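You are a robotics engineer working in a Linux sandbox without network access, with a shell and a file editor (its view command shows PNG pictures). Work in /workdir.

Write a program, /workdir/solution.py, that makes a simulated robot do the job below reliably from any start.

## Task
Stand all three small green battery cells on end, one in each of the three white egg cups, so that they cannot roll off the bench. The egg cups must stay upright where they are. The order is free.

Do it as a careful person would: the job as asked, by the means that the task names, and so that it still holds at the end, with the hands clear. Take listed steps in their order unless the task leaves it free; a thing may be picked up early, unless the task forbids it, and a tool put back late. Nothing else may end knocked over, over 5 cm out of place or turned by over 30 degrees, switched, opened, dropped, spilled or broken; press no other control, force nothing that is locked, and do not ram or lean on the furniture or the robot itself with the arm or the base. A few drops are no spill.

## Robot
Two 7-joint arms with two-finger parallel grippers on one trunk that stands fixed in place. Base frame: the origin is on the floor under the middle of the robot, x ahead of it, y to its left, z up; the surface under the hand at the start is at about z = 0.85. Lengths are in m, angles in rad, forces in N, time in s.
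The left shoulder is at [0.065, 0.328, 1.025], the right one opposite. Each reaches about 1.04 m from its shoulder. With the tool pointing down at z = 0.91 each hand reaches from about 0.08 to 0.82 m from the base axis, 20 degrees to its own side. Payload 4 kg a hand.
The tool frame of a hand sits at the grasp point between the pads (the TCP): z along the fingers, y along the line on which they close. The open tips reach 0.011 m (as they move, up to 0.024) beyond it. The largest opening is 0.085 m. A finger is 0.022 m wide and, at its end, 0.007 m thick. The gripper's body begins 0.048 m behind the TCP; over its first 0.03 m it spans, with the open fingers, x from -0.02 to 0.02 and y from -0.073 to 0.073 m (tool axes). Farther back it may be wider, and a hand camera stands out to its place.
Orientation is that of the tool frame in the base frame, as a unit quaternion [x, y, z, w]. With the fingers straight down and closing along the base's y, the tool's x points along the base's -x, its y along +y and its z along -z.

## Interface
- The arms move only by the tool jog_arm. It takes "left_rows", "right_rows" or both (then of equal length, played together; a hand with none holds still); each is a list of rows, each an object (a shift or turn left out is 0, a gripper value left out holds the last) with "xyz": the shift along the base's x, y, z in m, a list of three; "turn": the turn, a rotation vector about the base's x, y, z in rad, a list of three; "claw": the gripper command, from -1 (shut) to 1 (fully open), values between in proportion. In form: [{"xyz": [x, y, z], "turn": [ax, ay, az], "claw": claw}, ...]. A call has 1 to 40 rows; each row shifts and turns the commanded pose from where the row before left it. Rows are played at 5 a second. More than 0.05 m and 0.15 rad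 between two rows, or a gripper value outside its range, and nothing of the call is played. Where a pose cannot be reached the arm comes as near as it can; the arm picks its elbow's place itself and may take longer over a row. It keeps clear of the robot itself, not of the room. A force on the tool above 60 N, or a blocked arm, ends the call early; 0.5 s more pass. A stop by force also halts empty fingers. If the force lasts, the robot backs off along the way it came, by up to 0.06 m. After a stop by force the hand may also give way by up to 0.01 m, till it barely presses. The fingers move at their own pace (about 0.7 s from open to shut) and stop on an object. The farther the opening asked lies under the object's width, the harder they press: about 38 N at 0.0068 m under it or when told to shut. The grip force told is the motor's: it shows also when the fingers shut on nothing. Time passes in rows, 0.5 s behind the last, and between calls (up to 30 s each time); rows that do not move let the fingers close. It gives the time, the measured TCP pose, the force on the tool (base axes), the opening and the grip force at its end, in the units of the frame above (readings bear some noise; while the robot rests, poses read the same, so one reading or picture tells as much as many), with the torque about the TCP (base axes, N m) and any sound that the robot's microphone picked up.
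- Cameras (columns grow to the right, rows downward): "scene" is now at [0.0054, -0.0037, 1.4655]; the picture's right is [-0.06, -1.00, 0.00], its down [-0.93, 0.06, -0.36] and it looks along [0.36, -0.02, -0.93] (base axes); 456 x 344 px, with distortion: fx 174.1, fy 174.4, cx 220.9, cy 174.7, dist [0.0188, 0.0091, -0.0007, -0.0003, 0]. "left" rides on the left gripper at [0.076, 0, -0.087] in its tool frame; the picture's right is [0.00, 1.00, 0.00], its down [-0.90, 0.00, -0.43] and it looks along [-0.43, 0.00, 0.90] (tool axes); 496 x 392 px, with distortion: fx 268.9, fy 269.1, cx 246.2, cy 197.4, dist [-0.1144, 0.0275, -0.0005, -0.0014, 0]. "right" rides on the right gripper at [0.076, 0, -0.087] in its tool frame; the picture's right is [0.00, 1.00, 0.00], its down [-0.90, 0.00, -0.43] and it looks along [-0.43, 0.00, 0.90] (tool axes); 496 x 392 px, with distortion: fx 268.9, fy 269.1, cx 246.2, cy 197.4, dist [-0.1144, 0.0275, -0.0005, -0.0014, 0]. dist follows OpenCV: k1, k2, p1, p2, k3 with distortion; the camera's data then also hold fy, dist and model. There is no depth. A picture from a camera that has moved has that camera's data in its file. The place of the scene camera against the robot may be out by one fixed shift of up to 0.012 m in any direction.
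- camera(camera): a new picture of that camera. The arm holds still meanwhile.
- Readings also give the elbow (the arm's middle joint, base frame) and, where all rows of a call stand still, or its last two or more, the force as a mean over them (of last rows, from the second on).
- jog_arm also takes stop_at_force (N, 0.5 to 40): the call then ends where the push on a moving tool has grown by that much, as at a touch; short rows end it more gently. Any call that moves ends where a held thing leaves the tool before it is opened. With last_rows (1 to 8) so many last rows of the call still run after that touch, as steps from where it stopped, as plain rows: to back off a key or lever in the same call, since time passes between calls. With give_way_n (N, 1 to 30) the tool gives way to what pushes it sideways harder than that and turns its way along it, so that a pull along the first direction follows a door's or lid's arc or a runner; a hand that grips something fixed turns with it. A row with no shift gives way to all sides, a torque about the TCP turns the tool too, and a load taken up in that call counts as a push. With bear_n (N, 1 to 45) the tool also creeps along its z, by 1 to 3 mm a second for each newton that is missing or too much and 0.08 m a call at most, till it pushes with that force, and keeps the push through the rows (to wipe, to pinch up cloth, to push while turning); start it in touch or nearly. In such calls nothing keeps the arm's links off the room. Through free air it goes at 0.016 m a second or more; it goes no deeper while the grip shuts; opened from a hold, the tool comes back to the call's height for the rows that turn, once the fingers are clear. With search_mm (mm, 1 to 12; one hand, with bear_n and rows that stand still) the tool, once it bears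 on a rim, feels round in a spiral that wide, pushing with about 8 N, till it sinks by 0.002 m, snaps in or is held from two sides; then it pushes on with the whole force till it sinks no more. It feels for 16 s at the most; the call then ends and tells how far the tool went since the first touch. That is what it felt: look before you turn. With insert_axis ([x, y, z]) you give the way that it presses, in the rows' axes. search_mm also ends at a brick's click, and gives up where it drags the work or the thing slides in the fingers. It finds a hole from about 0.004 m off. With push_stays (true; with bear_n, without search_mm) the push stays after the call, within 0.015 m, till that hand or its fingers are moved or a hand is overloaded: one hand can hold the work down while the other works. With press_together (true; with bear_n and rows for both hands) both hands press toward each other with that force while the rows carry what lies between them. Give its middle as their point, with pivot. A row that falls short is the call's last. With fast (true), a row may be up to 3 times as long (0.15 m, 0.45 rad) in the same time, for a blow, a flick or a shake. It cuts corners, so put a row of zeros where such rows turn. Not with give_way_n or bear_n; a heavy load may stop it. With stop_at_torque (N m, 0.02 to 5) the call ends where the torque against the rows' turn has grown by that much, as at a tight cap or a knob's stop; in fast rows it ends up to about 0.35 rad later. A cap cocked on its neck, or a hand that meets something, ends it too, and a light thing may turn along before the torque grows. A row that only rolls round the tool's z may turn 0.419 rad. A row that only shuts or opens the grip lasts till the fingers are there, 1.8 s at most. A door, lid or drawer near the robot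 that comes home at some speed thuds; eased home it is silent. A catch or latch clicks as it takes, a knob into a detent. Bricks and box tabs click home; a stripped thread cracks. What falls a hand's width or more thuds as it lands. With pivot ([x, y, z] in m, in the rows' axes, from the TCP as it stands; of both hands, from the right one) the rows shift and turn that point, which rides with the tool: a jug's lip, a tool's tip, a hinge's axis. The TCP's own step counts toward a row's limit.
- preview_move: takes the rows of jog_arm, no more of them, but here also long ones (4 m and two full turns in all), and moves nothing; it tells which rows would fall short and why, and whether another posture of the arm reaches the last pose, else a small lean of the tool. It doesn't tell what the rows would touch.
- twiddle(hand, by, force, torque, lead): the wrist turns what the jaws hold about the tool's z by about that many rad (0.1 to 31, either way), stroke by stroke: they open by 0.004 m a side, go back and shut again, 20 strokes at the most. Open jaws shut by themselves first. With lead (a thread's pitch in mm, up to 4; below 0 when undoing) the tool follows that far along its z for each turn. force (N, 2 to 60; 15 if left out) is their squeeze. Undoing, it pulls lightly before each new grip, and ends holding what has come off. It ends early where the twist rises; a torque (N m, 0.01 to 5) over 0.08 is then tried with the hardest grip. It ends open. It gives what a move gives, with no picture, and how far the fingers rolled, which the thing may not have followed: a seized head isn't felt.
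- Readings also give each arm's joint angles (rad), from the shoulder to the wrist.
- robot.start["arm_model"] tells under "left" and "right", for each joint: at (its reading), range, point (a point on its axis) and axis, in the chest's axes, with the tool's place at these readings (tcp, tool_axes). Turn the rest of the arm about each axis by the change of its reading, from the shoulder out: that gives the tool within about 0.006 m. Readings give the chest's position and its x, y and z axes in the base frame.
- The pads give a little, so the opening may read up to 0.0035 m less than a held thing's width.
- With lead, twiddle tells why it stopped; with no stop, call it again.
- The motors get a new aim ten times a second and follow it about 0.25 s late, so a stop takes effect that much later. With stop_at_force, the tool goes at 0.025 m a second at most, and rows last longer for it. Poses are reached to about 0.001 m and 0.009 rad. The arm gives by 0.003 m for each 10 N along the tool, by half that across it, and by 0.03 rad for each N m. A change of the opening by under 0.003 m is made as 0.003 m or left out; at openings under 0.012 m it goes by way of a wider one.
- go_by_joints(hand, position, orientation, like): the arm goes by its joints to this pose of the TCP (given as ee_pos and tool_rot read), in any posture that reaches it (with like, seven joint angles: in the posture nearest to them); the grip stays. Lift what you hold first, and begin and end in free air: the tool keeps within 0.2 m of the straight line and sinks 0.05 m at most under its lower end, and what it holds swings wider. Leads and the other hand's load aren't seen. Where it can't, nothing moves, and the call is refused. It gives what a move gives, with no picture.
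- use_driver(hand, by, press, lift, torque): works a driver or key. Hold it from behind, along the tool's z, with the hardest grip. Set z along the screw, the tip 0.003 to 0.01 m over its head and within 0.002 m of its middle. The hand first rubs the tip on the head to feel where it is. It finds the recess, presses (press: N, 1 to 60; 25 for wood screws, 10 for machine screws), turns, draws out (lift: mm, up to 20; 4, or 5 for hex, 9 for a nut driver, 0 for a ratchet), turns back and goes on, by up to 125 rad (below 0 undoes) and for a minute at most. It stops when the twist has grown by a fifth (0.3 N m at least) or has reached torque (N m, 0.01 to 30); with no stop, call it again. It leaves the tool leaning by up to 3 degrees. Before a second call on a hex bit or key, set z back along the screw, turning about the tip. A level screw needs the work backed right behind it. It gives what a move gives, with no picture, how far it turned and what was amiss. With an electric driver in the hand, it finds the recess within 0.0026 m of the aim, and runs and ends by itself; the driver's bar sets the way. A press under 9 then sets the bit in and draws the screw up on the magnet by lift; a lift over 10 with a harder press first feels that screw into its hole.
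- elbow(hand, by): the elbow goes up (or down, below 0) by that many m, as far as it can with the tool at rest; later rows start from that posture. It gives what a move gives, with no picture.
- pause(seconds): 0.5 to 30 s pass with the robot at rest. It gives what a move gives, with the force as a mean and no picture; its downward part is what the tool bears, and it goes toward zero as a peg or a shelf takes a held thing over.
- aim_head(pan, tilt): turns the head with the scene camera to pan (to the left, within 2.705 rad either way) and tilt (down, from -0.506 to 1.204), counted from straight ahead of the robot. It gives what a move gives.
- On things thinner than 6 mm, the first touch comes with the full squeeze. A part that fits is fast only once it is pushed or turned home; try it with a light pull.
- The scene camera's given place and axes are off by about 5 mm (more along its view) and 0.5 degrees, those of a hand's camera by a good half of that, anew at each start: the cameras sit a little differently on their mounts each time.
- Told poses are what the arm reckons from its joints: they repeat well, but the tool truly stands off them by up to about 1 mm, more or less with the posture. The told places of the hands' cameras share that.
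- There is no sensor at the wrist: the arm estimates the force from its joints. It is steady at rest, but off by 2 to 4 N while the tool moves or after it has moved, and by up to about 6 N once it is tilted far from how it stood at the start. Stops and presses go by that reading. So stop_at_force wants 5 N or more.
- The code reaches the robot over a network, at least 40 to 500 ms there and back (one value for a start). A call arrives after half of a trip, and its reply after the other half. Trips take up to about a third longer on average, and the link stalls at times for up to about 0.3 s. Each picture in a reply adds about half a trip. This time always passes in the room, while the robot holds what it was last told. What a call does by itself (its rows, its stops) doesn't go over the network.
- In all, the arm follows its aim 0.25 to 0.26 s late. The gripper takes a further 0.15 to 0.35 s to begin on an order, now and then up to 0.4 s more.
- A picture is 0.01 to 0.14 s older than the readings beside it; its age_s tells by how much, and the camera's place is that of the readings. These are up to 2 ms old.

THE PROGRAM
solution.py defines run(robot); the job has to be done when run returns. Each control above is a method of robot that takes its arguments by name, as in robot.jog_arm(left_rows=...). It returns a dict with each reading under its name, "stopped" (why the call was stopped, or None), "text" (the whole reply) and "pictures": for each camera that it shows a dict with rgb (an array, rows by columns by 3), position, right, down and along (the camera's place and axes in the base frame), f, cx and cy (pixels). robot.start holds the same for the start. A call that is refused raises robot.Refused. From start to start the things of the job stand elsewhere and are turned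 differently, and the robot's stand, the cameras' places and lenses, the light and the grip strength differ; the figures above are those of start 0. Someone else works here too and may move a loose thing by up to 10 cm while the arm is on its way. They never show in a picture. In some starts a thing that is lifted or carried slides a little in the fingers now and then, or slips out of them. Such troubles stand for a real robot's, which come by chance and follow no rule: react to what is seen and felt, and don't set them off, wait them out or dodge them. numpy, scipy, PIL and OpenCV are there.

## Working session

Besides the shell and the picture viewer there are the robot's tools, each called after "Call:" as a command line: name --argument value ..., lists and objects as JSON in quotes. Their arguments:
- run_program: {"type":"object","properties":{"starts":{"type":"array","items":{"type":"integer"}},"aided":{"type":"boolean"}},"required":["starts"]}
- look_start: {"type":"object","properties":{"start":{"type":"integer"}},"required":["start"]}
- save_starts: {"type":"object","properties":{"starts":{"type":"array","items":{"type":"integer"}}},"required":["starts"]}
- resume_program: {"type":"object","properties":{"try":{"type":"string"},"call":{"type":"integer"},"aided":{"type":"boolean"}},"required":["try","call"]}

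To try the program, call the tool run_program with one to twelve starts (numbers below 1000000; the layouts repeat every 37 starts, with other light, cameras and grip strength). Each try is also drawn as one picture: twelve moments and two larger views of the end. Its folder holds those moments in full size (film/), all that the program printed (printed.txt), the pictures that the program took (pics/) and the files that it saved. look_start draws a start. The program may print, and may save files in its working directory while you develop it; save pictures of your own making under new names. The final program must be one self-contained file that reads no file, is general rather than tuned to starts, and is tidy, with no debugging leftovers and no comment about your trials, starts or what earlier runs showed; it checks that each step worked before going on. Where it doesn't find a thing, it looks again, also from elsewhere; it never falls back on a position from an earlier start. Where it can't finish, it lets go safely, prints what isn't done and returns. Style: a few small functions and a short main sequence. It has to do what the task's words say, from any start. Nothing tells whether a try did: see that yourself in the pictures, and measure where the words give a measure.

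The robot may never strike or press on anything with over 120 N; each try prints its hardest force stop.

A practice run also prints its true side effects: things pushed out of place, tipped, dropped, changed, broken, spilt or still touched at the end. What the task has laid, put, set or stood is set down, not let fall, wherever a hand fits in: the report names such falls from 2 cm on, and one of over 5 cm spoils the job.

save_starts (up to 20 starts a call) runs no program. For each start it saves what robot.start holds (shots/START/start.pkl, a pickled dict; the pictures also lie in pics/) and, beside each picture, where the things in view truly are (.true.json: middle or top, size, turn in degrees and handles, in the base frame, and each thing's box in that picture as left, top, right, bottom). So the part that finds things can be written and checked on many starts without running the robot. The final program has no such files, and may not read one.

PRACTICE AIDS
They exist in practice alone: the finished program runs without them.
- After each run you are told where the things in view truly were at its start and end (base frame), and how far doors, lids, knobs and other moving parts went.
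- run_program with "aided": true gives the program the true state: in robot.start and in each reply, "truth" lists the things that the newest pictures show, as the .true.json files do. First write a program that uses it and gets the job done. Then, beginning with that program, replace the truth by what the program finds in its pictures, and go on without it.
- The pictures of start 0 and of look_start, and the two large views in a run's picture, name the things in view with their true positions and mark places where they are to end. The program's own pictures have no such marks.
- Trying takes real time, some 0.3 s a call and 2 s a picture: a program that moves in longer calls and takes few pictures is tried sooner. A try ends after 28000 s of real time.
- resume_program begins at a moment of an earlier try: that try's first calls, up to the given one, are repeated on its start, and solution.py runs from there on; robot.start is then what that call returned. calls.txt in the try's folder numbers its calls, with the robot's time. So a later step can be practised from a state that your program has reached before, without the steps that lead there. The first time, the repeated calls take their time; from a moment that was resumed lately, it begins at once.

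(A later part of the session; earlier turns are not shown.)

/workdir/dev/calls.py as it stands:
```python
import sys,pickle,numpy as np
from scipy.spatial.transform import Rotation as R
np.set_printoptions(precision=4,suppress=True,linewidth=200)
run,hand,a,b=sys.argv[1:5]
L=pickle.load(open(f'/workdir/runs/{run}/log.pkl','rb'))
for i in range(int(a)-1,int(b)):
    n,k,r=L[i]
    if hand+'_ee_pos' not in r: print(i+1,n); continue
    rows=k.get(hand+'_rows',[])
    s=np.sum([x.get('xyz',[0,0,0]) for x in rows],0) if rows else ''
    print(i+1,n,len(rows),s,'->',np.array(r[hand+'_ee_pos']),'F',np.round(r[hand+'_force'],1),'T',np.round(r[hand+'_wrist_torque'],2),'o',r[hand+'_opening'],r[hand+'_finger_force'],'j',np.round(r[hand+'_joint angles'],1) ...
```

```bash
cd /workdir/dev; grep -A4 'open 0.069' ../runs/011_start47/dev.txt | cut -c1-160; python calls.py 011_start47 right 143 148 | cut -c1-200; grep -h preview ../runs/011_*/dev.txt | cut -c1-230 | sed 's/^\[[0-9 ]*\]//' | awk 'NR%6==0'
```

```text
[139 274] plan right cost 17.7 move open 0.069 cell 463,180,857@59/0 tilt 35 az 159 -> 383,0,857@180/0 az 270 in 0
[144 293] lower 0.0 mm
[145 295] pick_up ends [  9 -25  15   2  24  20] opening 0.0516
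[147 306] stopped stopped in row 35 (right hand): the held thing left the tool; the commanded pose is now the measured one
[151 313] PRINT Trying again: stopped in row 35 (right hand): the held thing left the tool; the commanded pose is now the measured one
143 jog_arm 1 [ 0.0008 -0.001   0.    ] -> [0.4516 0.1817 0.9554] F [ 0.9  0.1 -2.9] T [-0.43 -0.4  -0.3 ] o 0.0688 0.1 j [ 0.9  0.9 -0.6  1.   1.1  1.5  1.2] 
144 jog_arm 21 [ 0.0084  0.     -0.082 ] -> [0.4602 0.1816 0.8737] F [ 1.1  0.2 -0.3] T [-0.25 -0.05 -0.1 ] o 0.0688 0.0 j [ 0.9  1.  -0.6  1.1  1.2  1.4  1.1] 
145 jog_arm 1 [0 0 0] -> [0.4602 0.1818 0.8741] F [1.1 0.1 2.2] T [-0.25 -0.07 -0.11] o 0.0516 25.0 j [ 0.9  1.  -0.6  1.1  1.2  1.4  1.1] 
146 jog_arm 16 [-0.0084  0.      0.082 ] -> [0.4516 0.1815 0.9558] F [ 0.6  0.3 -1.4] T [-0.26 -0.16 -0.31] o 0.0516 24.8 j [ 0.9  0.9 -0.6  1.   1.1  1.5  1.2] 
147 jog_arm 39 [-0.0687 -0.1867  0.    ] -> [0.3902 0.0177 0.9649] F [-0.3 -1.  -1.6] T [ 0.38 -0.41  0.09] o 0.0164 1.7 j [ 0.2  0.3 -0.5  1.9 -0.4  0.6 -1.4] stopped in row 35 (r
148 jog_arm 1 [0 0 0] -> [0.3897 0.0173 0.9652] F [-0.8 -1.6 -1.5] T [ 0.36 -0.39  0.  ] o 0.0692 0.0 j [ 0.2  0.3 -0.5  1.9 -0.4  0.6 -1.4] 
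 preview left hand would fall short: row 9, 10, 11 (row 9: the arm would meet the other arm; short by 0.041 m and 0.035 rad; another posture of the arm reaches the last pose)
 preview left hand would fall short: row 9, 10, 11 (row 9: the arm would meet the other arm; short by 0.041 m and 0.035 rad; another posture of the arm reaches the last pose)
 preview left hand would fall short: row 10, 11, 19, 20, 21, 22, 23, 24, 25, 26, 27, 28, 29, 30 (row 10: the arm would meet the other arm; short by 0.034 m and 0.017 rad; no clear posture reaches the last pose from here; 
 preview left hand would fall short: row 10, 11, 18, 21, 22, 23, 24, 25, 26, 27, 28, 29 (row 10: the arm would meet the other arm; short by 0.034 m and 0.017 rad; another posture of the arm reaches the last pose)
 preview left hand would fall short: row 10, 11, 18, 20, 21, 22, 23, 24, 25, 26, 27, 28, 29 (row 10: the arm would meet the other arm; short by 0.038 m and 0.017 rad; another posture of the arm reaches the last pose)
 preview left hand would fall short: row 9, 10 (row 9: the arm would meet the other arm; short by 0.033 m and 0.017 rad; another posture of the arm reaches the last pose)
 preview right hand would fall short: row 10, 23, 24, 25 (row 10: the arm would meet the other arm; short by 0.015 m and 0.017 rad; another posture of the arm reaches the last pose)
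```

```bash
cd /workdir/dev; wc -l *.py; cat build.sh; cat a_head.py c_arm.py
```

```text
    78 a_head.py
    24 acc.py
   277 b_see.py
   192 c_arm.py
    11 calls.py
    22 crop.py
   212 d_plan.py
   224 d_plan_push.py
   184 d_plan_v9.py
    10 data.py
    18 drift.py
    18 drift2.py
    18 drift3.py
    30 e1.py
    28 e2.py
    25 e3.py
   152 e_act.py
    44 exlib.py
    22 handview.py
    29 kin.py
    16 lg.py
    16 mkcache.py
     8 mont.py
    35 obs.py
    85 p_motion.py
    12 shown.py
    18 slips.py
     7 sub.py
     9 summ.py
    12 survey_sim.py
    16 t1.py
    12 t_all.py
     9 t_back.py
     8 t_blank.py
    20 t_close.py
    13 t_crop.py
    14 t_cup.py
    20 t_cupfit.py
     7 t_dbg.py
    14 t_dog.py
    21 t_drop.py
    11 t_hover.py
    10 t_in.py
     9 t_lean.py
    14 t_lean2.py
    26 t_mc.py
    24 t_mc2.py
    12 t_meas.py
    20 t_place.py
    36 t_plan.py
    24 t_rand.py
    18 t_rand2.py
    21 t_see.py
    11 t_st.py
    11 t_why.py
    28 v0.py
    85 v1.py
    16 w1.py
    22 w2.py
    16 y_exp.py
    57 z_dev.py
  2461 total
cd /workdir/dev
python - "$1" <<'P'
import sys
parts=['a_head.py','b_see.py','c_arm.py','d_plan.py','e_act.py']+{'dev':['z_dev.py'],'exp':['y_exp.py','z_dev.py'],'final':[]}[sys.argv[1]]
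open('/workdir/solution.py','w').write('\n\n\n'.join(open(f).read().strip('\n') for f in parts)+'\n')
P
python -m py_compile /workdir/solution.py && wc -l /workdir/solution.py
"""Stand three green battery cells on their flat ends, one in each of three egg cups.

Each round surveys the bench with both hand cameras, plans one move and carries it out.
A cell is gripped at its silver end by a leaning hand, which then leans the other way to
upend it. A cell that leaves no room for that grip is first laid down in a better place.
Poses are (position, rotation matrix) pairs in the robot's base frame.
"""
import contextlib
import itertools
from collections import namedtuple

import cv2
import numpy as np
from scipy import ndimage
from scipy.optimize import least_squares
from scipy.spatial.transform import Rotation

COUNT = 3
BENCH = 0.85
CUP_FLOOR, RIM, RIM_RADIUS = BENCH + 0.022, BENCH + 0.046, 0.0242
LENGTH, GREEN_LENGTH, RADIUS = 0.05, 0.037, 0.00675
AHEAD, LEFT, UP = np.eye(3)
LEVEL, ANYWHERE = AHEAD + LEFT, np.ones(3)
FINGERS_DOWN = np.diag([-1.0, 1.0, -1.0])

TIP_HOLD, CARRY_HEIGHT = 0.009, BENCH + 0.085
MOVING_COST, TOO_COSTLY = 7, 50
NO_WAY = (np.inf, None, None)
ROUNDS, MOST_SETBACKS = 24, 10

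# Poses of the left hand as (position, lean toward the robot, twist); the right hand mirrors them.
PARKED = ((0.28, 0.55, 1.13), 0, 1.25 * np.pi)
VIEWPOINTS = (((0.31, 0.3, 1.17), 0.25, 1.45 * np.pi), ((0.32, 0.2, 1.17), 0.35, np.pi),
              ((0.30, 0.2, 1.17), 0.25, 0.5 * np.pi), ((0.29, 0.2, 1.17), 0.25, 0.2))
VIEWPOINT_SHIFTS = ((0, 0, 0), (0, 0.1, -0.04), (0.02, -0.04, -0.07))
ELBOW_UP = [-0.8, 0, 0, 1.6, 0, 1.6, 0]

Cell = namedtuple("Cell", "foot axis")
Scene = namedtuple("Scene", "cups cells clutter front back failed")
Grasp = namedtuple("Grasp", "cost along pose held opening width")
Job = namedtuple("Job", "cost cell grasp pick inward target place")


class Setback(Exception):
    """A step did not go as planned; holds the reason and any hand pose that is better avoided."""


def turn(vector):
    return cv2.Rodrigues(np.asarray(vector, float))[0]


def turn_between(a, b):
    return Rotation.from_matrix(b @ a.T).as_rotvec()


def unit(vectors):
    return vectors / (np.linalg.norm(vectors, axis=-1, keepdims=True) + 1e-12)


def level(angles):
    return np.stack([np.cos(angles), np.sin(angles), np.zeros_like(angles)], -1)


def apart(a, b):
    return np.linalg.norm((a - b)[..., :2], axis=-1)


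def grid(xs, ys, z):
    return np.stack(np.broadcast_arrays(xs[:, None], ys[None], z), -1)


def middle(cell):
    return cell.foot + LENGTH / 2 * cell.axis


def spine(cell):
    return cell.foot + np.outer(np.linspace(0, LENGTH, 6), cell.axis)

def oriented(lean, twist):
    """The fingers-down hand, twisted about the vertical and then leant by a level rotation vector."""
    return turn(lean) @ turn(twist * UP) @ FINGERS_DOWN


def lean_and_twist(rot):
    axis = np.cross(rot[:, 2], UP)
    lean = unit(axis) * np.arctan2(np.linalg.norm(axis), -rot[2, 2])
    rest = turn(-lean) @ rot @ FINGERS_DOWN
    return lean, np.arctan2(rest[1, 0], rest[0, 0])


def line(start, goal, step=0.03, long_way=False):
    """Poses from start to goal, at most step metres and 3.2 times as many radians apart."""
    (lean0, twist0), (lean1, twist1) = lean_and_twist(start[1]), lean_and_twist(goal[1])
    twist = (twist1 - twist0 + np.pi) % (2 * np.pi) - np.pi
    twist -= long_way * np.copysign(2 * np.pi, twist)
    shift, lean = goal[0] - start[0], lean1 - lean0
    count = int(max(np.linalg.norm(shift), (np.linalg.norm(lean) + abs(twist)) / 3.2) / step) + 1
    return [(start[0] + f * shift, oriented(lean0 + f * lean, twist0 + f * twist))
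            for f in np.arange(1, count + 1) / count]


def shifted(pose, by):
    return pose[0] + by, pose[1]


def alike(a, b, distance, angle):
    return np.linalg.norm(a[0] - b[0]) < distance and np.linalg.norm(turn_between(a[1], b[1])) < angle


def as_rows(poses):
    """Rows are played to 0.1 mm, so the poses are rounded to that, lest the errors add up."""
    return [{"xyz": (b[0].round(4) - a[0].round(4)).tolist(), "turn": turn_between(a[1], b[1]).tolist()}
            for a, b in zip(poses, poses[1:])]


def hand_boxes(opening):
    """The +y half of the hand as (low, high) corners in the tool's axes; the finger comes first."""
    y, tip = opening / 2, tip_reach(opening)
    return np.array([[(-0.011, y, tip - 0.038), (0.011, y + 0.009, tip)],
                     [(-0.020, 0, -0.048), (0.020, y + 0.016, tip - 0.037)],
                     [(-0.014, 0, -0.048), (0.014, y + 0.034, tip - 0.043)],
                     [(-0.020, 0, -0.100), (0.020, 0.063 + y / 4, -0.048)],
                     [(-0.057, 0, -0.125), (0.000, 0.025, -0.080)],
                     [(0.0000, 0, -0.125), (0.100, 0.017, -0.085)],
                     [(0.0000, 0, -0.168), (0.072, 0.046, -0.133)],
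                     [(-0.042, 0, -0.350), (0.042, 0.042, -0.100)]])


def tip_reach(opening):
    return 0.0247 - 1.5 * opening ** 2


def corners(boxes):
    half = np.concatenate([boxes[:, ends, range(3)] for ends in itertools.product((0, 1), repeat=3)])
    return np.vstack([half, half * (1, -1, 1)])


def extent(pose, points):
    """The largest x and the least z of points that ride with the tool."""
    placed = pose[0] + points @ pose[1].T
    return np.array([placed[:, 0].max(), placed[:, 2].min()])


def kept_clear(pose, points, farthest, lowest):
    """The pose, drawn back and raised as far as it takes to keep the points within these bounds."""
    x, z = extent(pose, points)
    return shifted(pose, [min(0, farthest - x), 0, max(0, lowest - z)])


class Arm:
    def __init__(self, robot, name, mount):
        self.robot, self.name, self.mount = robot, name, mount
        self.side = 1 if name == "left" else -1
        self.model = {key: np.array(value, float) for key, value in robot.start["arm_model"][name].items()}
        self.chest = np.array(robot.start["chest position"])
        self.note(robot.start)
        self.aim = self.pose

    def note(self, reply):
        self.pose = (np.array(reply[self.name + "_ee_pos"]),
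                     Rotation.from_quat(reply[self.name + "_tool_rot"]).as_matrix())
        self.joints = np.array(reply[self.name + "_joint angles"])
        self.opening = reply[self.name + "_opening"]

    def forward(self, joints):
        """The tool's pose and each joint's point and axis."""
        model, rot, shift, points, axes = self.model, np.eye(3), self.chest, [], []
        for point, axis, angle in zip(model["point"], model["axis"], joints - model["at"]):
            points.append(rot @ point + shift)
            axes.append(rot @ axis)
            rot = rot @ turn(axis * angle)
            shift = points[-1] - rot @ point
        return rot @ model["tcp"] + shift, rot @ model["tool_axes"].T, np.array(points), np.array(axes)

    def strain(self, joints, poses, back):
        """How near the joints come to their limits, and the arm to the furniture; and the last joints."""
        (low, high), worst = self.model["range"].T, 0
        for position, orientation in poses + poses[-1:]:
            tcp, rot, points, axes = self.forward(joints)
            jacobian = np.vstack([np.cross(axes, tcp - points).T, axes.T])
            error = np.r_[position - tcp, turn_between(rot, orientation)]
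            joints = joints + jacobian.T @ np.linalg.solve(jacobian @ jacobian.T + 1e-4 * np.eye(6), error)
            spare = min(*(joints - low), *(high - joints), joints[3] - 0.3)
            worst = max(worst, shortfall(spare, 0.3, 9) + shortfall(joints[5] - 0.1, 0.3, 25)
                        + shortfall(back - points[3, 0], 0.1, 20)
                        + shortfall(points[3, 2] - BENCH - 0.1, 0.1, 20)
                        + shortfall(apart(points[5], self.chest) - 0.1, 0.05, 9))
        return worst, joints

    def route(self, start, joints, goal, back, riders):
        """The easier way round to a goal, with the riders no farther out or down than need be."""
        ends = np.array([extent(start, riders), extent(goal, riders)])
        farthest, lowest = max(back - 0.03, *ends[:, 0]), min(CARRY_HEIGHT, *ends[:, 1])
        ways = []
        for long_way in (False, True):
            poses = [start]
            for pose in line(start, goal, 0.044, long_way):
                poses += line(poses[-1], kept_clear(pose, riders, farthest, lowest), 0.046)
            cost, last = self.strain(joints, poses, back)
            ways.append((cost + 0.02 * len(poses), poses[1:], last))
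            if cost < 1:
                break
        return min(ways, key=lambda way: way[0])

    def can_follow(self, poses):
        poses = [self.aim] + poses[::-(len(poses) // 40 + 1)][::-1]
        try:
            return "short" not in self.robot.preview_move(**{self.name + "_rows": as_rows(poses)})["text"]
        except self.robot.Refused:
            return False

    def way_to(self, goal, back=np.inf, load=()):
        riders = np.vstack([corners(hand_boxes(self.opening)), *load])
        return self.route(self.aim, self.joints, goal, back, riders)[1]

    def go_straight(self, goal):
        play({self: line(self.aim, goal)})

    def follow(self, poses):
        stopped = play({self: poses})
        if stopped:
            raise Setback(stopped)

    def lower(self, goal, beyond):
        """Go down to a goal and that far beyond it, or until a touch; tells the height above it."""
        near, end = shifted(goal, 0.01 * UP), shifted(goal, -beyond * UP)
        play({self: line(self.aim, near, 0.005) + line(near, end, 0.002)}, stop_at_force=6)
        return self.pose[0][2] - goal[0][2]

    def grip(self, opening):
        claw = float(np.clip(opening / 0.0427 - 1, -1, 1))
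        self.note(self.robot.jog_arm(**{self.name + "_rows": [{"claw": claw}]}))

    def posed(self, position, lean, twist):
        return np.array(position) * (1, self.side, 1), oriented(-lean * LEFT, twist * self.side)

    def straighten(self):
        """At the parking place, take up the posture that leaves all joints room."""
        if abs(self.joints - ELBOW_UP).max() > 0.7:
            with contextlib.suppress(self.robot.Refused):
                self.note(self.robot.elbow(hand=self.name, by=0.2))
                self.note(self.robot.go_by_joints(hand=self.name, position=self.aim[0].tolist(), like=ELBOW_UP,
                                                  orientation=Rotation.from_matrix(self.aim[1]).as_quat().tolist()))

    def look(self):
        return View(self.robot.camera(camera=self.name)["pictures"][self.name], self.mount)


def play(ways, **options):
    """Move one arm or both through their poses; tells why they stopped early, if they did."""
    robot, count = next(iter(ways)).robot, max(map(len, ways.values()))
    for first in range(0, count, 40):
        parts = {arm: (poses + poses[-1:] * count)[first:min(first + 40, count)] for arm, poses in ways.items()}
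        try:
            reply = robot.jog_arm(**{arm.name + "_rows": as_rows([arm.aim] + parts[arm]) for arm in ways}, **options)
        except robot.Refused as refusal:
            return str(refusal)
        for arm in ways:
            arm.note(reply)
            arrived = not reply["stopped"] and alike(arm.pose, parts[arm][-1], 0.003, 0.03)
            arm.aim = parts[arm][-1] if arrived else arm.pose
        if reply["stopped"]:
            return reply["stopped"]
    return None


def park(arms, back=np.inf):
    if not play({arm: arm.way_to(arm.posed(*PARKED), back) for arm in arms}):
        for arm in arms:
            arm.straighten()
```

```bash
cd /workdir/dev; cat d_plan.py e_act.py
```

```text
def shortfall(value, enough, at_zero):
    """A cost that sets in below enough and has grown to at_zero where the value is zero."""
    return at_zero * max(0, 1 - value / enough) ** 2


def affordable(ways):
    """Those of the ways, tuples that begin with a cost, that aren't too costly; the cheapest first."""
    return sorted((way for way in ways if way[0] < TOO_COSTLY), key=lambda way: way[0])


def make_grasp(cost, along, azimuth, tilt, skew=0, camera_up=True):
    """A grip this far along a cell that lies on the x axis with its foot at the origin.

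    The hand leans by tilt toward azimuth; skew is an angle that the closing fingers take out.
    """
    azimuth, tilt, skew = np.radians([azimuth, tilt, skew])
    width = LENGTH if abs(np.sin(azimuth)) > 0.5 else 2 * RADIUS
    rot = oriented(tilt * np.cross(UP, level(azimuth)), azimuth + np.pi * (not camera_up))
    depth = RADIUS - 0.0002
    corner = min(depth / np.tan(2 * tilt), 0.011) * level(azimuth) - depth * UP
    offset = corner - tip_reach(width) * rot[:, 2] + 0.011 * rot[:, 0] * np.sign(rot[2, 0])
    pose, held = ((along * AHEAD + turn(angle * UP) @ offset, turn(angle * UP) @ rot) for angle in (skew, 0))
    return Grasp(cost, along, pose, held, width * 1.1 + 0.009 + 0.03 * abs(skew), width)


def standing_grasps():
    """Grips on the silver end, with the hand leaning away from the cell."""
    return [make_grasp(abs(tilt - 45) / 20, LENGTH - TIP_HOLD, 0, tilt) for tilt in (35, 45, 55)]


def moving_grasps(cell):
    """Grips across the cell or from end to end; a cell that doesn't lie flat is gripped at its upper end."""
    ends = [TIP_HOLD, LENGTH - TIP_HOLD]
    spots = [*itertools.product(ends, (0, 180), [0]), *itertools.product([LENGTH / 2], (90, 270), (0, -10, 10)),
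             *itertools.product((0.014, LENGTH / 2, 0.036), (0, 180), (0, -18, 18, -35, 35))]
    if abs(cell.axis[2]) > 0.3:
        spots = [spot for spot in spots if spot[0] == ends[int(cell.axis[2] > 0)]]
    return [make_grasp(abs(skew) / 10 + (azimuth % 180) / 45 + abs(along - LENGTH / 2) * 100 + (not camera_up) / 2,
                       along, azimuth, tilt, skew, camera_up)
            for along, azimuth, skew in spots for tilt in (3, 15, 25, 35, 45, 55)
            for camera_up in (True, False) if camera_up or tilt < 45]


def hand_poses(cell, grip):
    """The poses in which the hand has this grip on the cell, with its fingers side by side."""
    frame = turn(np.arctan2(cell.axis[1], cell.axis[0]) * UP) @ turn(-np.arcsin(cell.axis[2].clip(-1, 1)) * LEFT)
    for roll in [0] if lying(cell) else np.arange(24) * np.pi / 12:
        rot = frame @ turn(roll * AHEAD)
        if abs(rot[2] @ grip[1][:, 1]) < 0.2:
            yield cell.foot + rot @ grip[0], rot @ grip[1]


def obstacles(scene, but_cell, but_cup=None):
    """Points on all that the hand must miss, each repeated down to the bench."""
    ring = level(np.arange(20) * np.pi / 10)
    tops = [scene.clutter] + [cup + RIM_RADIUS * ring for cup in scene.cups if cup is not but_cup]
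    tops += [point + RADIUS * (ring[::4] + UP * lying(cell))
             for cell in scene.cells if cell is not but_cell for point in spine(cell)]
    points = np.vstack([np.vstack(tops) - drop * UP for drop in np.arange(0, 0.07, 0.012)])
    return points[points[:, 2] > BENCH + 0.002]


def crowding(scene, pose, opening, points):
    """The cost of the hand being near the furniture, the bench or an obstacle, or where it failed before."""
    boxes = hand_boxes(opening)
    x, z = extent(pose, corners(boxes[1:]))
    cost = shortfall(scene.back - x, 0.02, 4) + shortfall(scene.back - x + 0.015, 0.015, 40)
    cost += shortfall(z - BENCH, 0.012, 40) + 5 * sum(alike(pose, other, 0.03, 0.3) for other in scene.failed)
    if cost < TOO_COSTLY:
        local = (points[apart(points, pose[0]) < 0.2] - pose[0]) @ pose[1]
        local[:, 1] = abs(local[:, 1])
        outside = np.maximum(boxes[:, :1] - local, local - boxes[:, 1:])
        gaps = np.linalg.norm(np.maximum(outside, 0), axis=2) + np.minimum(outside.max(2), 0)
        cost += shortfall(gaps[0].min(initial=1), 0.008, 10) + shortfall(gaps[1:].min(initial=1), 0.014, 16)
    return cost


def room_inward(scene, cell, pose, opening, points):
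    """The level shift that takes a gripped cell well away from the bench's edge, as far as there is room."""
    shifts, allowed = [0 * AHEAD], crowding(scene, pose, opening, points) + 1
    for way in level(np.radians([0, -40, 40])):
        for shift in np.outer(np.arange(0.01, 0.13, 0.01), way):
            if (middle(cell)[0] + shift[0] > scene.front + 0.12
                    or apart(points[:, None], spine(cell) + shift).min() < RADIUS + 0.006
                    or crowding(scene, shifted(pose, shift), opening, points) > allowed):
                break
            shifts.append(shift)
    return max(shifts, key=lambda shift: shift[0] - abs(shift[1]) / 4)


def picks(scene, cell, grasps):
    """The easiest ways to grip a cell, as jobs that have no target yet."""
    points, deeper = obstacles(scene, cell), scene._replace(back=max(scene.back, middle(cell)[0] + 0.01))
    ways = affordable((grasp.cost + crowding(deeper, pose, grasp.opening, points), grasp, pose)
                      for grasp in grasps for pose in hand_poses(cell, grasp.pose))
    for cost, grasp, pose in ways[:20]:
        inward = room_inward(scene, cell, pose, grasp.width, points)
        # Should the cell slip, it would tumble toward the end that it is held by.
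        landing = middle(cell) + inward + 4.5 * (grasp.along - LENGTH / 2) * cell.axis
        risk = min(shortfall(landing[0] - scene.front, 0.04, 14), 18)
        yield Job(cost + risk, cell, grasp, pose, inward, None, None)


def standing_jobs(scene, cell):
    """All ways to stand this cell in a cup that holds no other."""
    rank = sum(other.foot[1] < cell.foot[1] for other in scene.cells if other is not cell
               and not stands(other, scene.cups))
    cups = [cup for cup in sorted(scene.cups, key=lambda cup: cup[1])
            if not any(in_cup(other, cup) for other in scene.cells)]
    for job, (k, cup) in itertools.product(picks(scene, cell, standing_grasps()), enumerate(cups)):
        points, target = obstacles(scene, cell, cup), standing_in(cup)
        for place in hand_poses(target, job.grasp.held):
            more = abs(k - rank) + crowding(scene, place, job.grasp.opening, points)
            yield job._replace(cost=job.cost + more, target=target, place=place)


def roomy_places(scene, cell):
    """Ways for this cell to lie elsewhere, clear of other things and easy to upend."""
    points, grasp, tighter = obstacles(scene, cell), standing_grasps()[1], scene._replace(back=scene.back - 0.01)
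    spots = grid(np.arange(scene.front + 0.045, scene.back, 0.02), np.arange(-0.24, 0.25, 0.03), BENCH + RADIUS)
    for spot in spots.reshape(-1, 3):
        room = shortfall(apart(points, spot).min() - 0.025, 0.025, 20) + shortfall(spot[0] - scene.front, 0.13, 12)
        for axis in level(np.radians(np.arange(80, 281, 20))) if room < 6 else ():
            target = Cell(spot - LENGTH / 2 * axis, axis)
            cost = room + abs(axis[1]) + 6 * apart(spot, middle(cell))
            cost += crowding(tighter, next(hand_poses(target, grasp.held)), grasp.opening + 0.01, points)
            if cost < 10:
                yield cost, target


def moving_jobs(scene, cell):
    """All ways to lay this cell down somewhere better."""
    points, places = obstacles(scene, cell), list(roomy_places(scene, cell))
    for job, (more, target) in itertools.product(picks(scene, cell, moving_grasps(cell)), places):
        place = next(hand_poses(target, job.grasp.held))
        more += MOVING_COST + crowding(scene, place, job.grasp.opening, points)
        yield job._replace(cost=job.cost + more, target=target, place=place)


def load(pose, cell):
    """The ends of a held cell in the tool's axes."""
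    return (cell.foot + np.outer([0, LENGTH], cell.axis) - pose[0]) @ pose[1]


def riders(job):
    return np.vstack([corners(hand_boxes(job.grasp.opening)), load(job.pick, job.cell)])


def hover(pose, job, back):
    """The pose above this one that has the hand and the cell in it at the carrying height."""
    return kept_clear(pose, riders(job), back + 0.005, CARRY_HEIGHT)


def rehearse_pick(arm, job, back):
    """The cost for the arm's joints of fetching the cell, the poses on that way, and the last joints."""
    above = hover(job.pick, job, back)
    cost, poses, joints = arm.route(arm.aim, arm.joints, above, back, corners(hand_boxes(job.grasp.opening)))
    dip = line(above, job.pick) + line(job.pick, hover(shifted(job.pick, job.inward), job, back))
    dip_cost, joints = arm.strain(joints, dip, back)
    return cost + dip_cost, poses + dip, joints


def rehearse_place(arm, job, back, joints):
    """The same for taking it to its target, without the joints."""
    start, over = hover(shifted(job.pick, job.inward), job, back), hover(job.place, job, back)
    cost, poses, joints = arm.route(start, joints, over, back, riders(job))
    descent = line(over, job.place)
    return cost + arm.strain(joints, descent, back)[0], poses + descent


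def rehearsals(arms, jobs, back):
    """The jobs that suit an arm, roughly the cheapest first, as (cost, arm, job, poses)."""
    fetches, waiting, ways = {}, [], []
    for job, arm in itertools.product([job for job in jobs if job.cost < TOO_COSTLY], arms):
        if (arm, id(job.pick)) not in fetches:
            fetches[arm, id(job.pick)] = rehearse_pick(arm, job, back)
        cost, poses, joints = fetches[arm, id(job.pick)]
        waiting.append((job.cost + cost, arm, job, poses, joints))
    for cost, arm, job, poses, joints in affordable(waiting)[:500]:
        while ways and ways[0][0] < cost + 3:
            yield ways.pop(0)
        more, later = rehearse_place(arm, job, back, joints)
        ways = affordable(ways + [(cost + more, arm, job, poses + later)])
    yield from ways


def best_standing(arms, scene, cell):
    for cost, arm, job, poses in itertools.islice(rehearsals(arms, standing_jobs(scene, cell), scene.back), 25):
        if arm.can_follow(poses):
            return cost, arm, job
    return NO_WAY


def best_moving(arms, scene, cell):
    """A move after which the cell can be stood up, at the cost of both."""
    tried = []
    for cost, arm, job, poses in itertools.islice(rehearsals(arms, moving_jobs(scene, cell), scene.back), 60):
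        if all(apart(job.target.foot, way[2].target.foot) > 0.05 for way in tried) and arm.can_follow(poses):
            later = scene._replace(cells=[job.target if other is cell else other for other in scene.cells])
            tried.append((cost + best_standing(arms, later, job.target)[0], arm, job))
            if tried[-1][0] < cost + MOVING_COST or len(tried) > 3:
                break
    return min(tried, key=lambda way: way[0], default=NO_WAY)


def plan(arms, scene):
    """The arm and the job to do next, or None for both."""
    loose = [cell for cell in scene.cells if not stands(cell, scene.cups)]
    ways = [NO_WAY] + [best_standing(arms, scene, cell) for cell in loose if lying(cell)]
    if min(way[0] for way in ways) > MOVING_COST + 3:
        ways += [best_moving(arms, scene, cell) for cell in loose]
    return min(ways, key=lambda way: way[0])[1:]
def take_views(arms, shift):
    views = []
    for position, lean, twist in VIEWPOINTS:
        play({arm: arm.way_to(arm.posed(np.add(position, shift), lean, twist)) for arm in arms})
        views += [arm.look() for arm in arms]
    park(arms)
    return views


def survey(arms, mounts):
    """What is on the bench; looks again from elsewhere while something is missing."""
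    taken = []
    for shift in VIEWPOINT_SHIFTS:
        taken += take_views(arms, shift)
        views = [View(view.picture, view.mount) for view in taken]
        mounts[:] = 0
        cups, front = find_cups(views, mounts), find_front(views)
        cells = find_cells(views, cups, front)
        if len(cups) == len(cells) == COUNT:
            break
    clutter = find_clutter(views, cups, cells, front)
    return Scene(cups, cells, clutter, front, find_back(front, cups + [*map(middle, cells)], clutter), [])


def carried_along(pose, before, after):
    """The pose that is to the cell after what this one is to the cell before."""
    rot = turn(np.cross(before.axis, after.axis))
    return after.foot + rot @ (pose[0] - before.foot), rot @ pose[1]


def holds(arm, grasp):
    return grasp.width - 0.004 < arm.opening < grasp.opening - 0.005


def in_hand(pose, ends):
    foot, top = pose[0] + ends @ pose[1].T
    return Cell(foot, unit(top - foot))


def look_again(arm, expected):
    """A lying cell as a look from close by shows it."""
    cell, score = fit_cell([arm.look()], expected, 0.004 * LEVEL, 0.15 * LEVEL)
    if score < 0.22 or apart(middle(cell), middle(expected)) > 0.012 or cell.axis @ expected.axis < 0.96:
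        raise Setback("the cell is no longer where it was")
    return cell


def pick_up(arm, job, back):
    """Grip the cell; gives its ends in the tool's axes."""
    arm.grip(job.grasp.opening)
    arm.follow(arm.way_to(hover(job.pick, job, back), back))
    cell = look_again(arm, job.cell) if lying(job.cell) else job.cell
    pick = carried_along(job.pick, job.cell, cell)
    arm.follow(line(arm.aim, hover(pick, job, back)))
    if arm.lower(pick, 0) > 0.003:
        raise Setback("the hand met something on its way down", pick)
    arm.grip(0)
    if not holds(arm, job.grasp):
        raise Setback("the fingers did not close on the cell", pick)
    return load(arm.pose, cell)


def aim_at_cup(arm, job, ends):
    """The pose that stands the held cell on the cup's floor, after a look at both."""
    view, ends = arm.look(), ends * (1, 0, 1)
    out = sticks_out(view, in_hand(arm.pose, ends))
    if not -0.006 < out < 0.012:
        raise Setback("the cell doesn't sit right in the fingers", job.place)
    rim, score = fit_rim(view, job.target.foot)
    if score < 0.25 or score > 0.6 and apart(rim, job.target.foot) > 0.008:
        raise Setback("the cup is no longer where it was", job.place)
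    return carried_along(job.place, in_hand(job.place, ends + out * unit(ends[0] - ends[1])), job.target)


def deliver(arm, job, ends, back):
    """Take the gripped cell away from the edge, lift it, carry it and lower it until it touches."""
    loose, inside = shifted(arm.aim, 0.004 * UP), shifted(arm.aim, 0.004 * UP + job.inward)
    arm.follow([loose] + line(loose, inside, 0.012) + line(inside, hover(inside, job, back), 0.006))
    arm.follow(arm.way_to(hover(job.place, job, back), back, ends))
    if not holds(arm, job.grasp):
        raise Setback("the cell slipped out of the fingers")
    if lying(job.target):
        arrived = arm.lower(job.place, 0) < 0.012
    else:
        place = aim_at_cup(arm, job, ends)
        arm.follow(line(arm.aim, hover(place, job, back)))
        arrived = -0.006 < arm.lower(place, 0.009) < 0.009
    if not arrived:
        raise Setback("the cell did not touch down at the height of its target", job.place)


def put_back(arm, job, pick, ends, back):
    """Lower a cell that can't be delivered onto the place that it came from."""
    arm.go_straight(hover(arm.aim, job, back))
    if not play({arm: arm.way_to(hover(pick, job, back), back, ends)}):
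        arm.lower(pick, 0)
    elif holds(arm, job.grasp):
        arm.lower(shifted(arm.aim, (pick[0][2] - arm.aim[0][2]) * UP), 0)


def let_go(arm, job, back):
    """Open the fingers, rise until the whole hand is above the things on the bench, and park."""
    arm.grip(job.grasp.opening)
    arm.go_straight(shifted(hover(arm.aim, job, back), 0.01 * UP))
    park([arm], back)
    arm.grip(1)


def move_cell(arm, job, back):
    ends = pick_up(arm, job, back)
    pick = shifted(arm.aim, job.inward)
    try:
        deliver(arm, job, ends, back)
    except Setback:
        if holds(arm, job.grasp):
            put_back(arm, job, pick, ends, back)
        raise


def do_next_job(arms, scene):
    arm, job = plan(arms, scene)
    if job is None:
        raise Setback("no free way to a cell and a cup was found")
    try:
        move_cell(arm, job, scene.back)
    finally:
        let_go(arm, job, scene.back)


def empty_cups(scene):
    return COUNT - sum(any(stands(cell, [cup]) for cell in scene.cells) for cup in scene.cups)


def run(robot):
    mounts = np.zeros((2, 6))
    arms = [Arm(robot, name, mount) for name, mount in zip(("left", "right"), mounts)]
    for arm in arms:
        arm.go_straight(shifted(arm.aim, (PARKED[0][0] - arm.aim[0][0]) * AHEAD))
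    park(arms)
    scene, setbacks = survey(arms, mounts), 0
    for _ in range(ROUNDS):
        if not empty_cups(scene) or setbacks == MOST_SETBACKS:
            break
        try:
            do_next_job(arms, scene)
        except Setback as setback:
            print("Trying again:", setback.args[0])
            scene.failed.extend(setback.args[1:])
            setbacks += 1
        scene = survey(arms, mounts)._replace(back=scene.back, failed=scene.failed)
    missing = empty_cups(scene)
    print(f"Not done: {missing} of the cups hold no standing cell." if missing else "All cells stand in their cups.")
```

```bash
cd /workdir/dev; cat b_see.py; cat sub.py
```

```text
class View:
    """A hand camera's picture as colour features; mount is its error of place and aim."""

    def __init__(self, picture, mount):
        self.picture, self.mount = picture, mount
        smooth = cv2.GaussianBlur(picture["rgb"].astype("f4"), (0, 0), 0.6)
        red, green, blue = np.log(smooth + 8).transpose(2, 0, 1)
        row, column = np.indices(red.shape)
        fingers = (row > 228) & (abs(column - picture["cx"]) > 78) | (row > 345)
        colour = cv2.GaussianBlur(np.dstack([blue - red, 1.5 * (green - np.maximum(red, blue))]), (0, 0), 1.2)
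        features = (blue, blue - green, np.minimum(green - np.maximum(red, blue), 0.45),
                    np.linalg.norm(np.gradient(colour, axis=(0, 1)), axis=(0, 3)))
        self.bright, self.pale, self.green, self.edges = (np.where(fingers, np.nan, f) for f in features)

    def place(self):
        axes = np.array([self.picture[k] for k in ("right", "down", "along")])
        return self.picture["position"] + self.mount[:3] @ axes, turn(self.mount[3:]) @ axes

    def project(self, points):
        position, axes = self.place()
        local = (points - position) @ axes.T
        x, y = (local[..., i] / np.maximum(local[..., 2], 1e-3) for i in (0, 1))
        k1, k2, p1, p2, _ = self.picture["dist"]
        r2 = x * x + y * y
        gain = 1 + k1 * r2 + k2 * r2 * r2 + 2 * p1 * y + 2 * p2 * x
        return np.array([self.picture["cx"] + self.picture["f"] * (x * gain + p2 * r2),
                         self.picture["cy"] + self.picture["fy"] * (y * gain + p1 * r2)])

    def sample(self, image, points):
        """The image's values at a 2-D array of points, NaN where they are out of sight."""
        return cv2.remap(image, *self.project(points).astype("f4"), cv2.INTER_LINEAR, borderValue=np.nan)

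    def shows(self, point):
        around = point + 0.028 * level(np.arange(12) * np.pi / 6)
        return np.isfinite(self.sample(self.pale, around[None])).all()


def search_area(step, z):
    return grid(np.arange(0.16, 0.66, step), np.arange(-0.54, 0.54, step), z)


def agreed(views, feature, points, share):
    """The value of a feature that this share of the views reach, and at least two of them."""
    values = -np.sort([-view.sample(getattr(view, feature), points) for view in views], 0)
    rank = np.maximum(np.ceil(share * np.isfinite(values).sum(0)), 2).astype(int) - 1
    return np.nan_to_num(np.take_along_axis(values, rank[None], 0)[0], nan=-0.2)


def peaks(score, points, spacing, least):
    while score.max() > least:
        best = points.reshape(-1, 3)[score.argmax()]
        score = np.where(apart(points, best) < spacing, least, score)
        yield best


def rim_score(view, points):
    """How well a pale ring of a rim's size fits at each point of a level grid, from -1 to 1."""
    step = points[1, 0, 0] - points[0, 0, 0]
    half = round(RIM_RADIUS / step) + 4
    offsets = np.mgrid[-half:half + 1, -half:half + 1] * step
    radius = np.hypot(*offsets) + 1e-9
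    ring = np.exp(-0.5 * ((radius - RIM_RADIUS) / step) ** 2)
    score = 0
    for image in (view.bright, view.pale):
        slopes = np.array(np.gradient(view.sample(image, points), step))
        slopes = np.nan_to_num(slopes / np.hypot(np.hypot(*slopes), 60))
        for slope, kernel in zip(slopes, offsets / radius * ring / ring.sum()):
            score = score - cv2.filter2D(slope, -1, kernel, borderType=cv2.BORDER_CONSTANT) / 2
    return score


def fit_rim(view, near):
    """The middle of the rim within about 15 mm of a point, and how well it fits."""
    offsets = np.arange(-86, 87) * 0.0005
    points = grid(near[0] + offsets, near[1] + offsets, RIM)
    score, points = (cv2.resize(a[55:-55, 55:-55], None, fx=3, fy=3, interpolation=cv2.INTER_CUBIC)
                     for a in (rim_score(view, points), points))
    return points.reshape(-1, 3)[score.argmax()], score.max()


def find_cups(views, mounts):
    """The middles of the rims; the cameras' mount errors are fitted along with them."""
    points = search_area(0.001, RIM)
    votes = sum(np.maximum(cv2.dilate(rim_score(view, points), np.ones((13, 13))) - 0.35, 0) for view in views)
    rough = list(itertools.islice(peaks(cv2.GaussianBlur(votes, (0, 0), 4), points, 0.04, 0.2), COUNT))
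    fits = [(view, k, *fit_rim(view, cup)) for k, cup in enumerate(rough) for view in views if view.shows(cup)]
    sights = [(view, k, view.project(rim)) for view, k, rim, score in fits if score > 0.35]

    def misfit(values):
        mounts[:] = values[:12].reshape(2, 6)
        cups = np.c_[values[12:].reshape(-1, 2), [RIM] * len(rough)]
        pixels = [(view.project(cups[k]) - pixel) / 0.4 for view, k, pixel in sights]
        return np.concatenate(pixels + list(mounts / np.repeat([0.003, 0.005], 3)))

    first = np.concatenate([np.zeros(12)] + [cup[:2] for cup in rough])
    values = least_squares(misfit, first, loss="soft_l1", f_scale=1.5, x_scale=0.001).x
    misfit(values)
    return [np.r_[cup, RIM] for cup in values[12:].reshape(-1, 2)]


def on_cell(view, feet, axes, along, across):
    """Points on the side that each cell turns to the camera, or beside it, as (cell, point, xyz)."""
    sight = feet + GREEN_LENGTH / 2 * axes - view.place()[0]
    sideways = unit(np.cross(axes, sight))
    shows_foot = (sight * axes).sum(1, keepdims=True) > 0
    bulge = np.sqrt(np.maximum(RADIUS ** 2 - across ** 2, 0))
    bulge = bulge * np.where(shows_foot, np.clip(along / GREEN_LENGTH * 2 - 1, -1, 1), 1)
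    surface = np.stack(np.broadcast_arrays(along, across, bulge), -1)
    return feet[:, None] + surface @ np.stack([axes, sideways, np.cross(axes, sideways)], 1)


def body_score(view, feet, axes):
    """How much greener than its border each guessed cell is."""
    along, across = np.mgrid[-2.5:27, -7:8].reshape(2, -1) * [[GREEN_LENGTH / 25], [RADIUS / 4.5]]
    body = (abs(across) < RADIUS) & (along > 0) & (along < GREEN_LENGTH)
    green = view.sample(view.green, on_cell(view, feet, axes, along, across))
    return np.nan_to_num(green[:, body].mean(1) - green[:, ~body].mean(1))


def cap_score(views, cell):
    """How pale it is where the cell's silver cap would be."""
    along, across = np.mgrid[0.040:0.0485:0.001, -0.004:0.0045:0.001].reshape(2, -1)
    return np.nanmean([view.sample(view.pale, on_cell(view, cell.foot[None], cell.axis[None], along, across))
                    for view in views])


def fit_cell(views, cell, shift, swing):
    """Random search for the best fitting cell; shift and swing are its first spreads along x, y, z."""
    random = np.random.default_rng(0)
    for scale in 0.8 ** np.arange(18):
        noise = scale * random.normal(size=(2, 60, 3)) * (np.arange(60) > 0)[:, None]
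        axes = unit(cell.axis + noise[0] * swing)
        feet = cell.foot + noise[1] * shift + GREEN_LENGTH / 2 * (cell.axis - axes) * np.sign(shift)
        scores = np.mean([body_score(view, feet, axes) for view in views], 0)
        cell = Cell(feet[scores.argmax()], axes[scores.argmax()])
    return cell, scores.max()


def fit_unknown_cell(views, near, freedom):
    """The same for a cell that may point any way."""
    cell, _ = fit_cell(views, Cell(near - GREEN_LENGTH / 2 * AHEAD, AHEAD), 0.005 * freedom, 1.5 * freedom)
    flipped = Cell(cell.foot + GREEN_LENGTH * cell.axis, -cell.axis)
    return fit_cell(views, max(cell, flipped, key=lambda c: cap_score(views, c)), 0.002 * freedom, 0.1 * freedom)


def fit_loose_cell(views, near):
    """The same for a cell that lies or stands on the bench, unless it clearly does neither."""
    flat = fit_unknown_cell(views, np.r_[near[:2], BENCH + RADIUS], LEVEL)
    upright = fit_cell(views, Cell(np.r_[near[:2], BENCH], UP), 0.005 * LEVEL, 0)
    free, score = fit_unknown_cell(views, near, ANYWHERE)
    return max(flat, upright, (free, score - 0.08 if middle(free)[2] > BENCH + 0.009 else 0), key=lambda fit: fit[1])


def lying(cell):
    return cell.foot[2] < BENCH + RADIUS + 0.001 and abs(cell.axis[2]) < 0.01


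def in_cup(cell, cup):
    return apart(middle(cell), cup) < RIM_RADIUS and middle(cell)[2] > CUP_FLOOR


def standing_in(cup):
    return Cell(np.r_[cup[:2], CUP_FLOOR], UP)


def stands(cell, cups):
    return abs(cell.axis[2]) > 0.99 and any(in_cup(cell, cup) for cup in cups)


def postures_in(cup):
    """The ways in which a cell can stand in a cup or lean on its rim, with either end up."""
    for way in level(np.arange(36) * np.pi / 18):
        rests = [(standing_in(cup).foot + out * way, UP) for out in (0.001, 0.0035, 0.006)]
        for tilt in np.radians([28, 37, 46]):
            axis = np.sin(tilt) * way + np.cos(tilt) * UP
            at_rim = cup + (RIM_RADIUS - 0.004 - RADIUS / axis[2]) * way
            rests.append((at_rim - (RIM - CUP_FLOOR - RADIUS * np.sin(tilt)) / axis[2] * axis, axis))
        for low, axis in rests:
            yield from (Cell(low, axis), Cell(low + LENGTH * axis, -axis))


def posture_scores(view, cup, feet, axes):
    """How much of the green at a cup each guessed cell explains, by tracing rays through the rim's plane."""
    offsets = np.arange(-0.039, 0.04, 0.002)
    points = grid(cup[0] + offsets, cup[1] + offsets, RIM)
    green = np.nan_to_num(view.sample(view.green, points) - 0.08).clip(0).ravel()
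    points = points.reshape(-1, 3)
    rays = unit(points - view.place()[0])
    slope, along = axes @ rays.T, axes @ points.T - (feet * axes).sum(1, keepdims=True)
    a, b = 1.000001 - slope ** 2, (points * rays).sum(1) - feet @ rays.T - slope * along
    c = ((points - feet[:, None]) ** 2).sum(2) - along ** 2 - RADIUS ** 2
    half_chord = np.sqrt(np.maximum(b * b - a * c, 0)) / a
    near, far = -b / a - half_chord, -b / a + half_chord
    hits = (along + slope * near < GREEN_LENGTH) & (np.maximum(slope * near, slope * far) > -along) & (near < far)
    shown = hits & ((near < 0) | (apart(points, cup) < RIM_RADIUS - 0.002))
    return (shown @ green) ** 2 / (shown.sum(1) + 1)


def fit_in_cup(views, cup):
    """The posture that fits best; a standing cell shows little of its green, so it gets a head start."""
    feet, axes = np.array(list(postures_in(cup))).transpose(1, 0, 2)
    best = np.argmax(sum(posture_scores(view, cup, feet, axes) for view in views) * (1 + 0.08 * (axes[:, 2] == 1)))
    return Cell(feet[best], axes[best])


def green_within(view, cup):
    offsets = np.arange(-0.02, 0.0205, 0.001)
    points = grid(cup[0] + offsets, cup[1] + offsets, RIM)
    return np.percentile(view.sample(view.green, points)[apart(points, cup) < 0.02], 96)


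def paint_out(views, cell):
    """Take a cell's green out of the views, so that it isn't found twice."""
    for view in views:
        ends = view.project(cell.foot + np.outer([0, GREEN_LENGTH], cell.axis)).T
        width = view.picture["f"] * 3 * RADIUS / np.linalg.norm(cell.foot - view.place()[0])
        cv2.line(view.green, *ends.clip(-9999, 9999).astype(int), -0.2, int(width) + 1)


def find_cells(views, cups, front):
    """The cells in the cups, then those on the bench, then any on top of other things."""
    cells = []
    for cup in cups:
        seen = [view for view in views if view.shows(cup)]
        if seen and np.mean([green_within(view, cup) for view in seen]) > 0.16:
            cells.append(fit_in_cup(seen, cup))
            paint_out(views, cells[-1])
    for height in (RADIUS, 0.025, 0.05):
        points = search_area(0.002, BENCH + height)
        green = agreed(views, "green", points, 0.6).clip(-0.25)
        spots = cv2.GaussianBlur(green, (0, 0), 2) - cv2.GaussianBlur(green, (0, 0), 8)
        for spot in itertools.islice(peaks(spots * (points[..., 0] > front - 0.01), points, 0.025, 0.13), 2 * COUNT):
            seen = [view for view in views if view.shows(spot)]
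            if len(seen) > 1 and len(cells) < COUNT:
                cell, score = fit_loose_cell(seen, spot)
                if score > 0.2:
                    cells.append(cell)
                    paint_out(views, cell)
    return cells


def sticks_out(view, cell):
    """How much farther the foot of a held cell shows along its axis than expected."""
    along, across = np.mgrid[-0.02:0.02:0.00025, -0.004:0.0045:0.001]
    points = on_cell(view, cell.foot[None], cell.axis[None], along.ravel(), across.ravel())
    green = np.nan_to_num(view.sample(view.green, points)).clip(0.05).reshape(along.shape).mean(1)
    rises = ndimage.gaussian_filter1d(green, 4, order=1)
    return -along[rises.argmax(), 0] if rises.max() > 0.008 else np.inf


def find_front(views):
    """The x of the bench's front edge: the strongest straight outline that the views agree on."""
    points = grid(np.arange(0.15, 0.42, 0.002), np.arange(-0.3, 0.3, 0.005), BENCH)
    steps = np.array([np.gradient(view.sample(view.bright, points), axis=0) for view in views])
    steps = np.nan_to_num(steps).sum((0, 2)) / np.maximum(np.isfinite(steps).sum((0, 2)), 1)
    return points[steps.argmax(), 0, 0]


def find_clutter(views, cups, cells, front):
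    """Points on the outlines of other things, each at the height where the views agree best."""
    heights = BENCH + np.arange(0, 0.036, 0.005)
    edges = np.array([agreed(views, "edges", search_area(0.004, z), 1) for z in heights])
    points = search_area(0.004, heights[edges.argmax(0)])[edges.max(0) > 0.06]
    keep = points[:, 0] > front + 0.01
    for cup in cups:
        keep &= apart(points, cup) > RIM_RADIUS + 0.015
    for cell in cells:
        keep &= apart(points[:, None], spine(cell)).min(1) > RADIUS + 0.009
    return points[keep]


def find_back(front, things, clutter):
    """The x up to which nothing tall stands: past all cups and cells, and short of the next long outline."""
    past = max([front] + [thing[0] for thing in things]) + 0.01
    outline = np.sort(clutter[clutter[:, 0] > past - 0.01, 0])[30:]
    return np.clip(outline[0] - 0.005, past, past + 0.05) if len(outline) else past

def sub(f,*pairs):
    s=open(f).read()
    for a,b in pairs:
        if isinstance(a,tuple): a=s[s.index(a[0]):s.index(a[1],s.index(a[0]))]
        assert a in s,(f,a)
        s=s.replace(a,b)
    open(f,'w').write(s)
```

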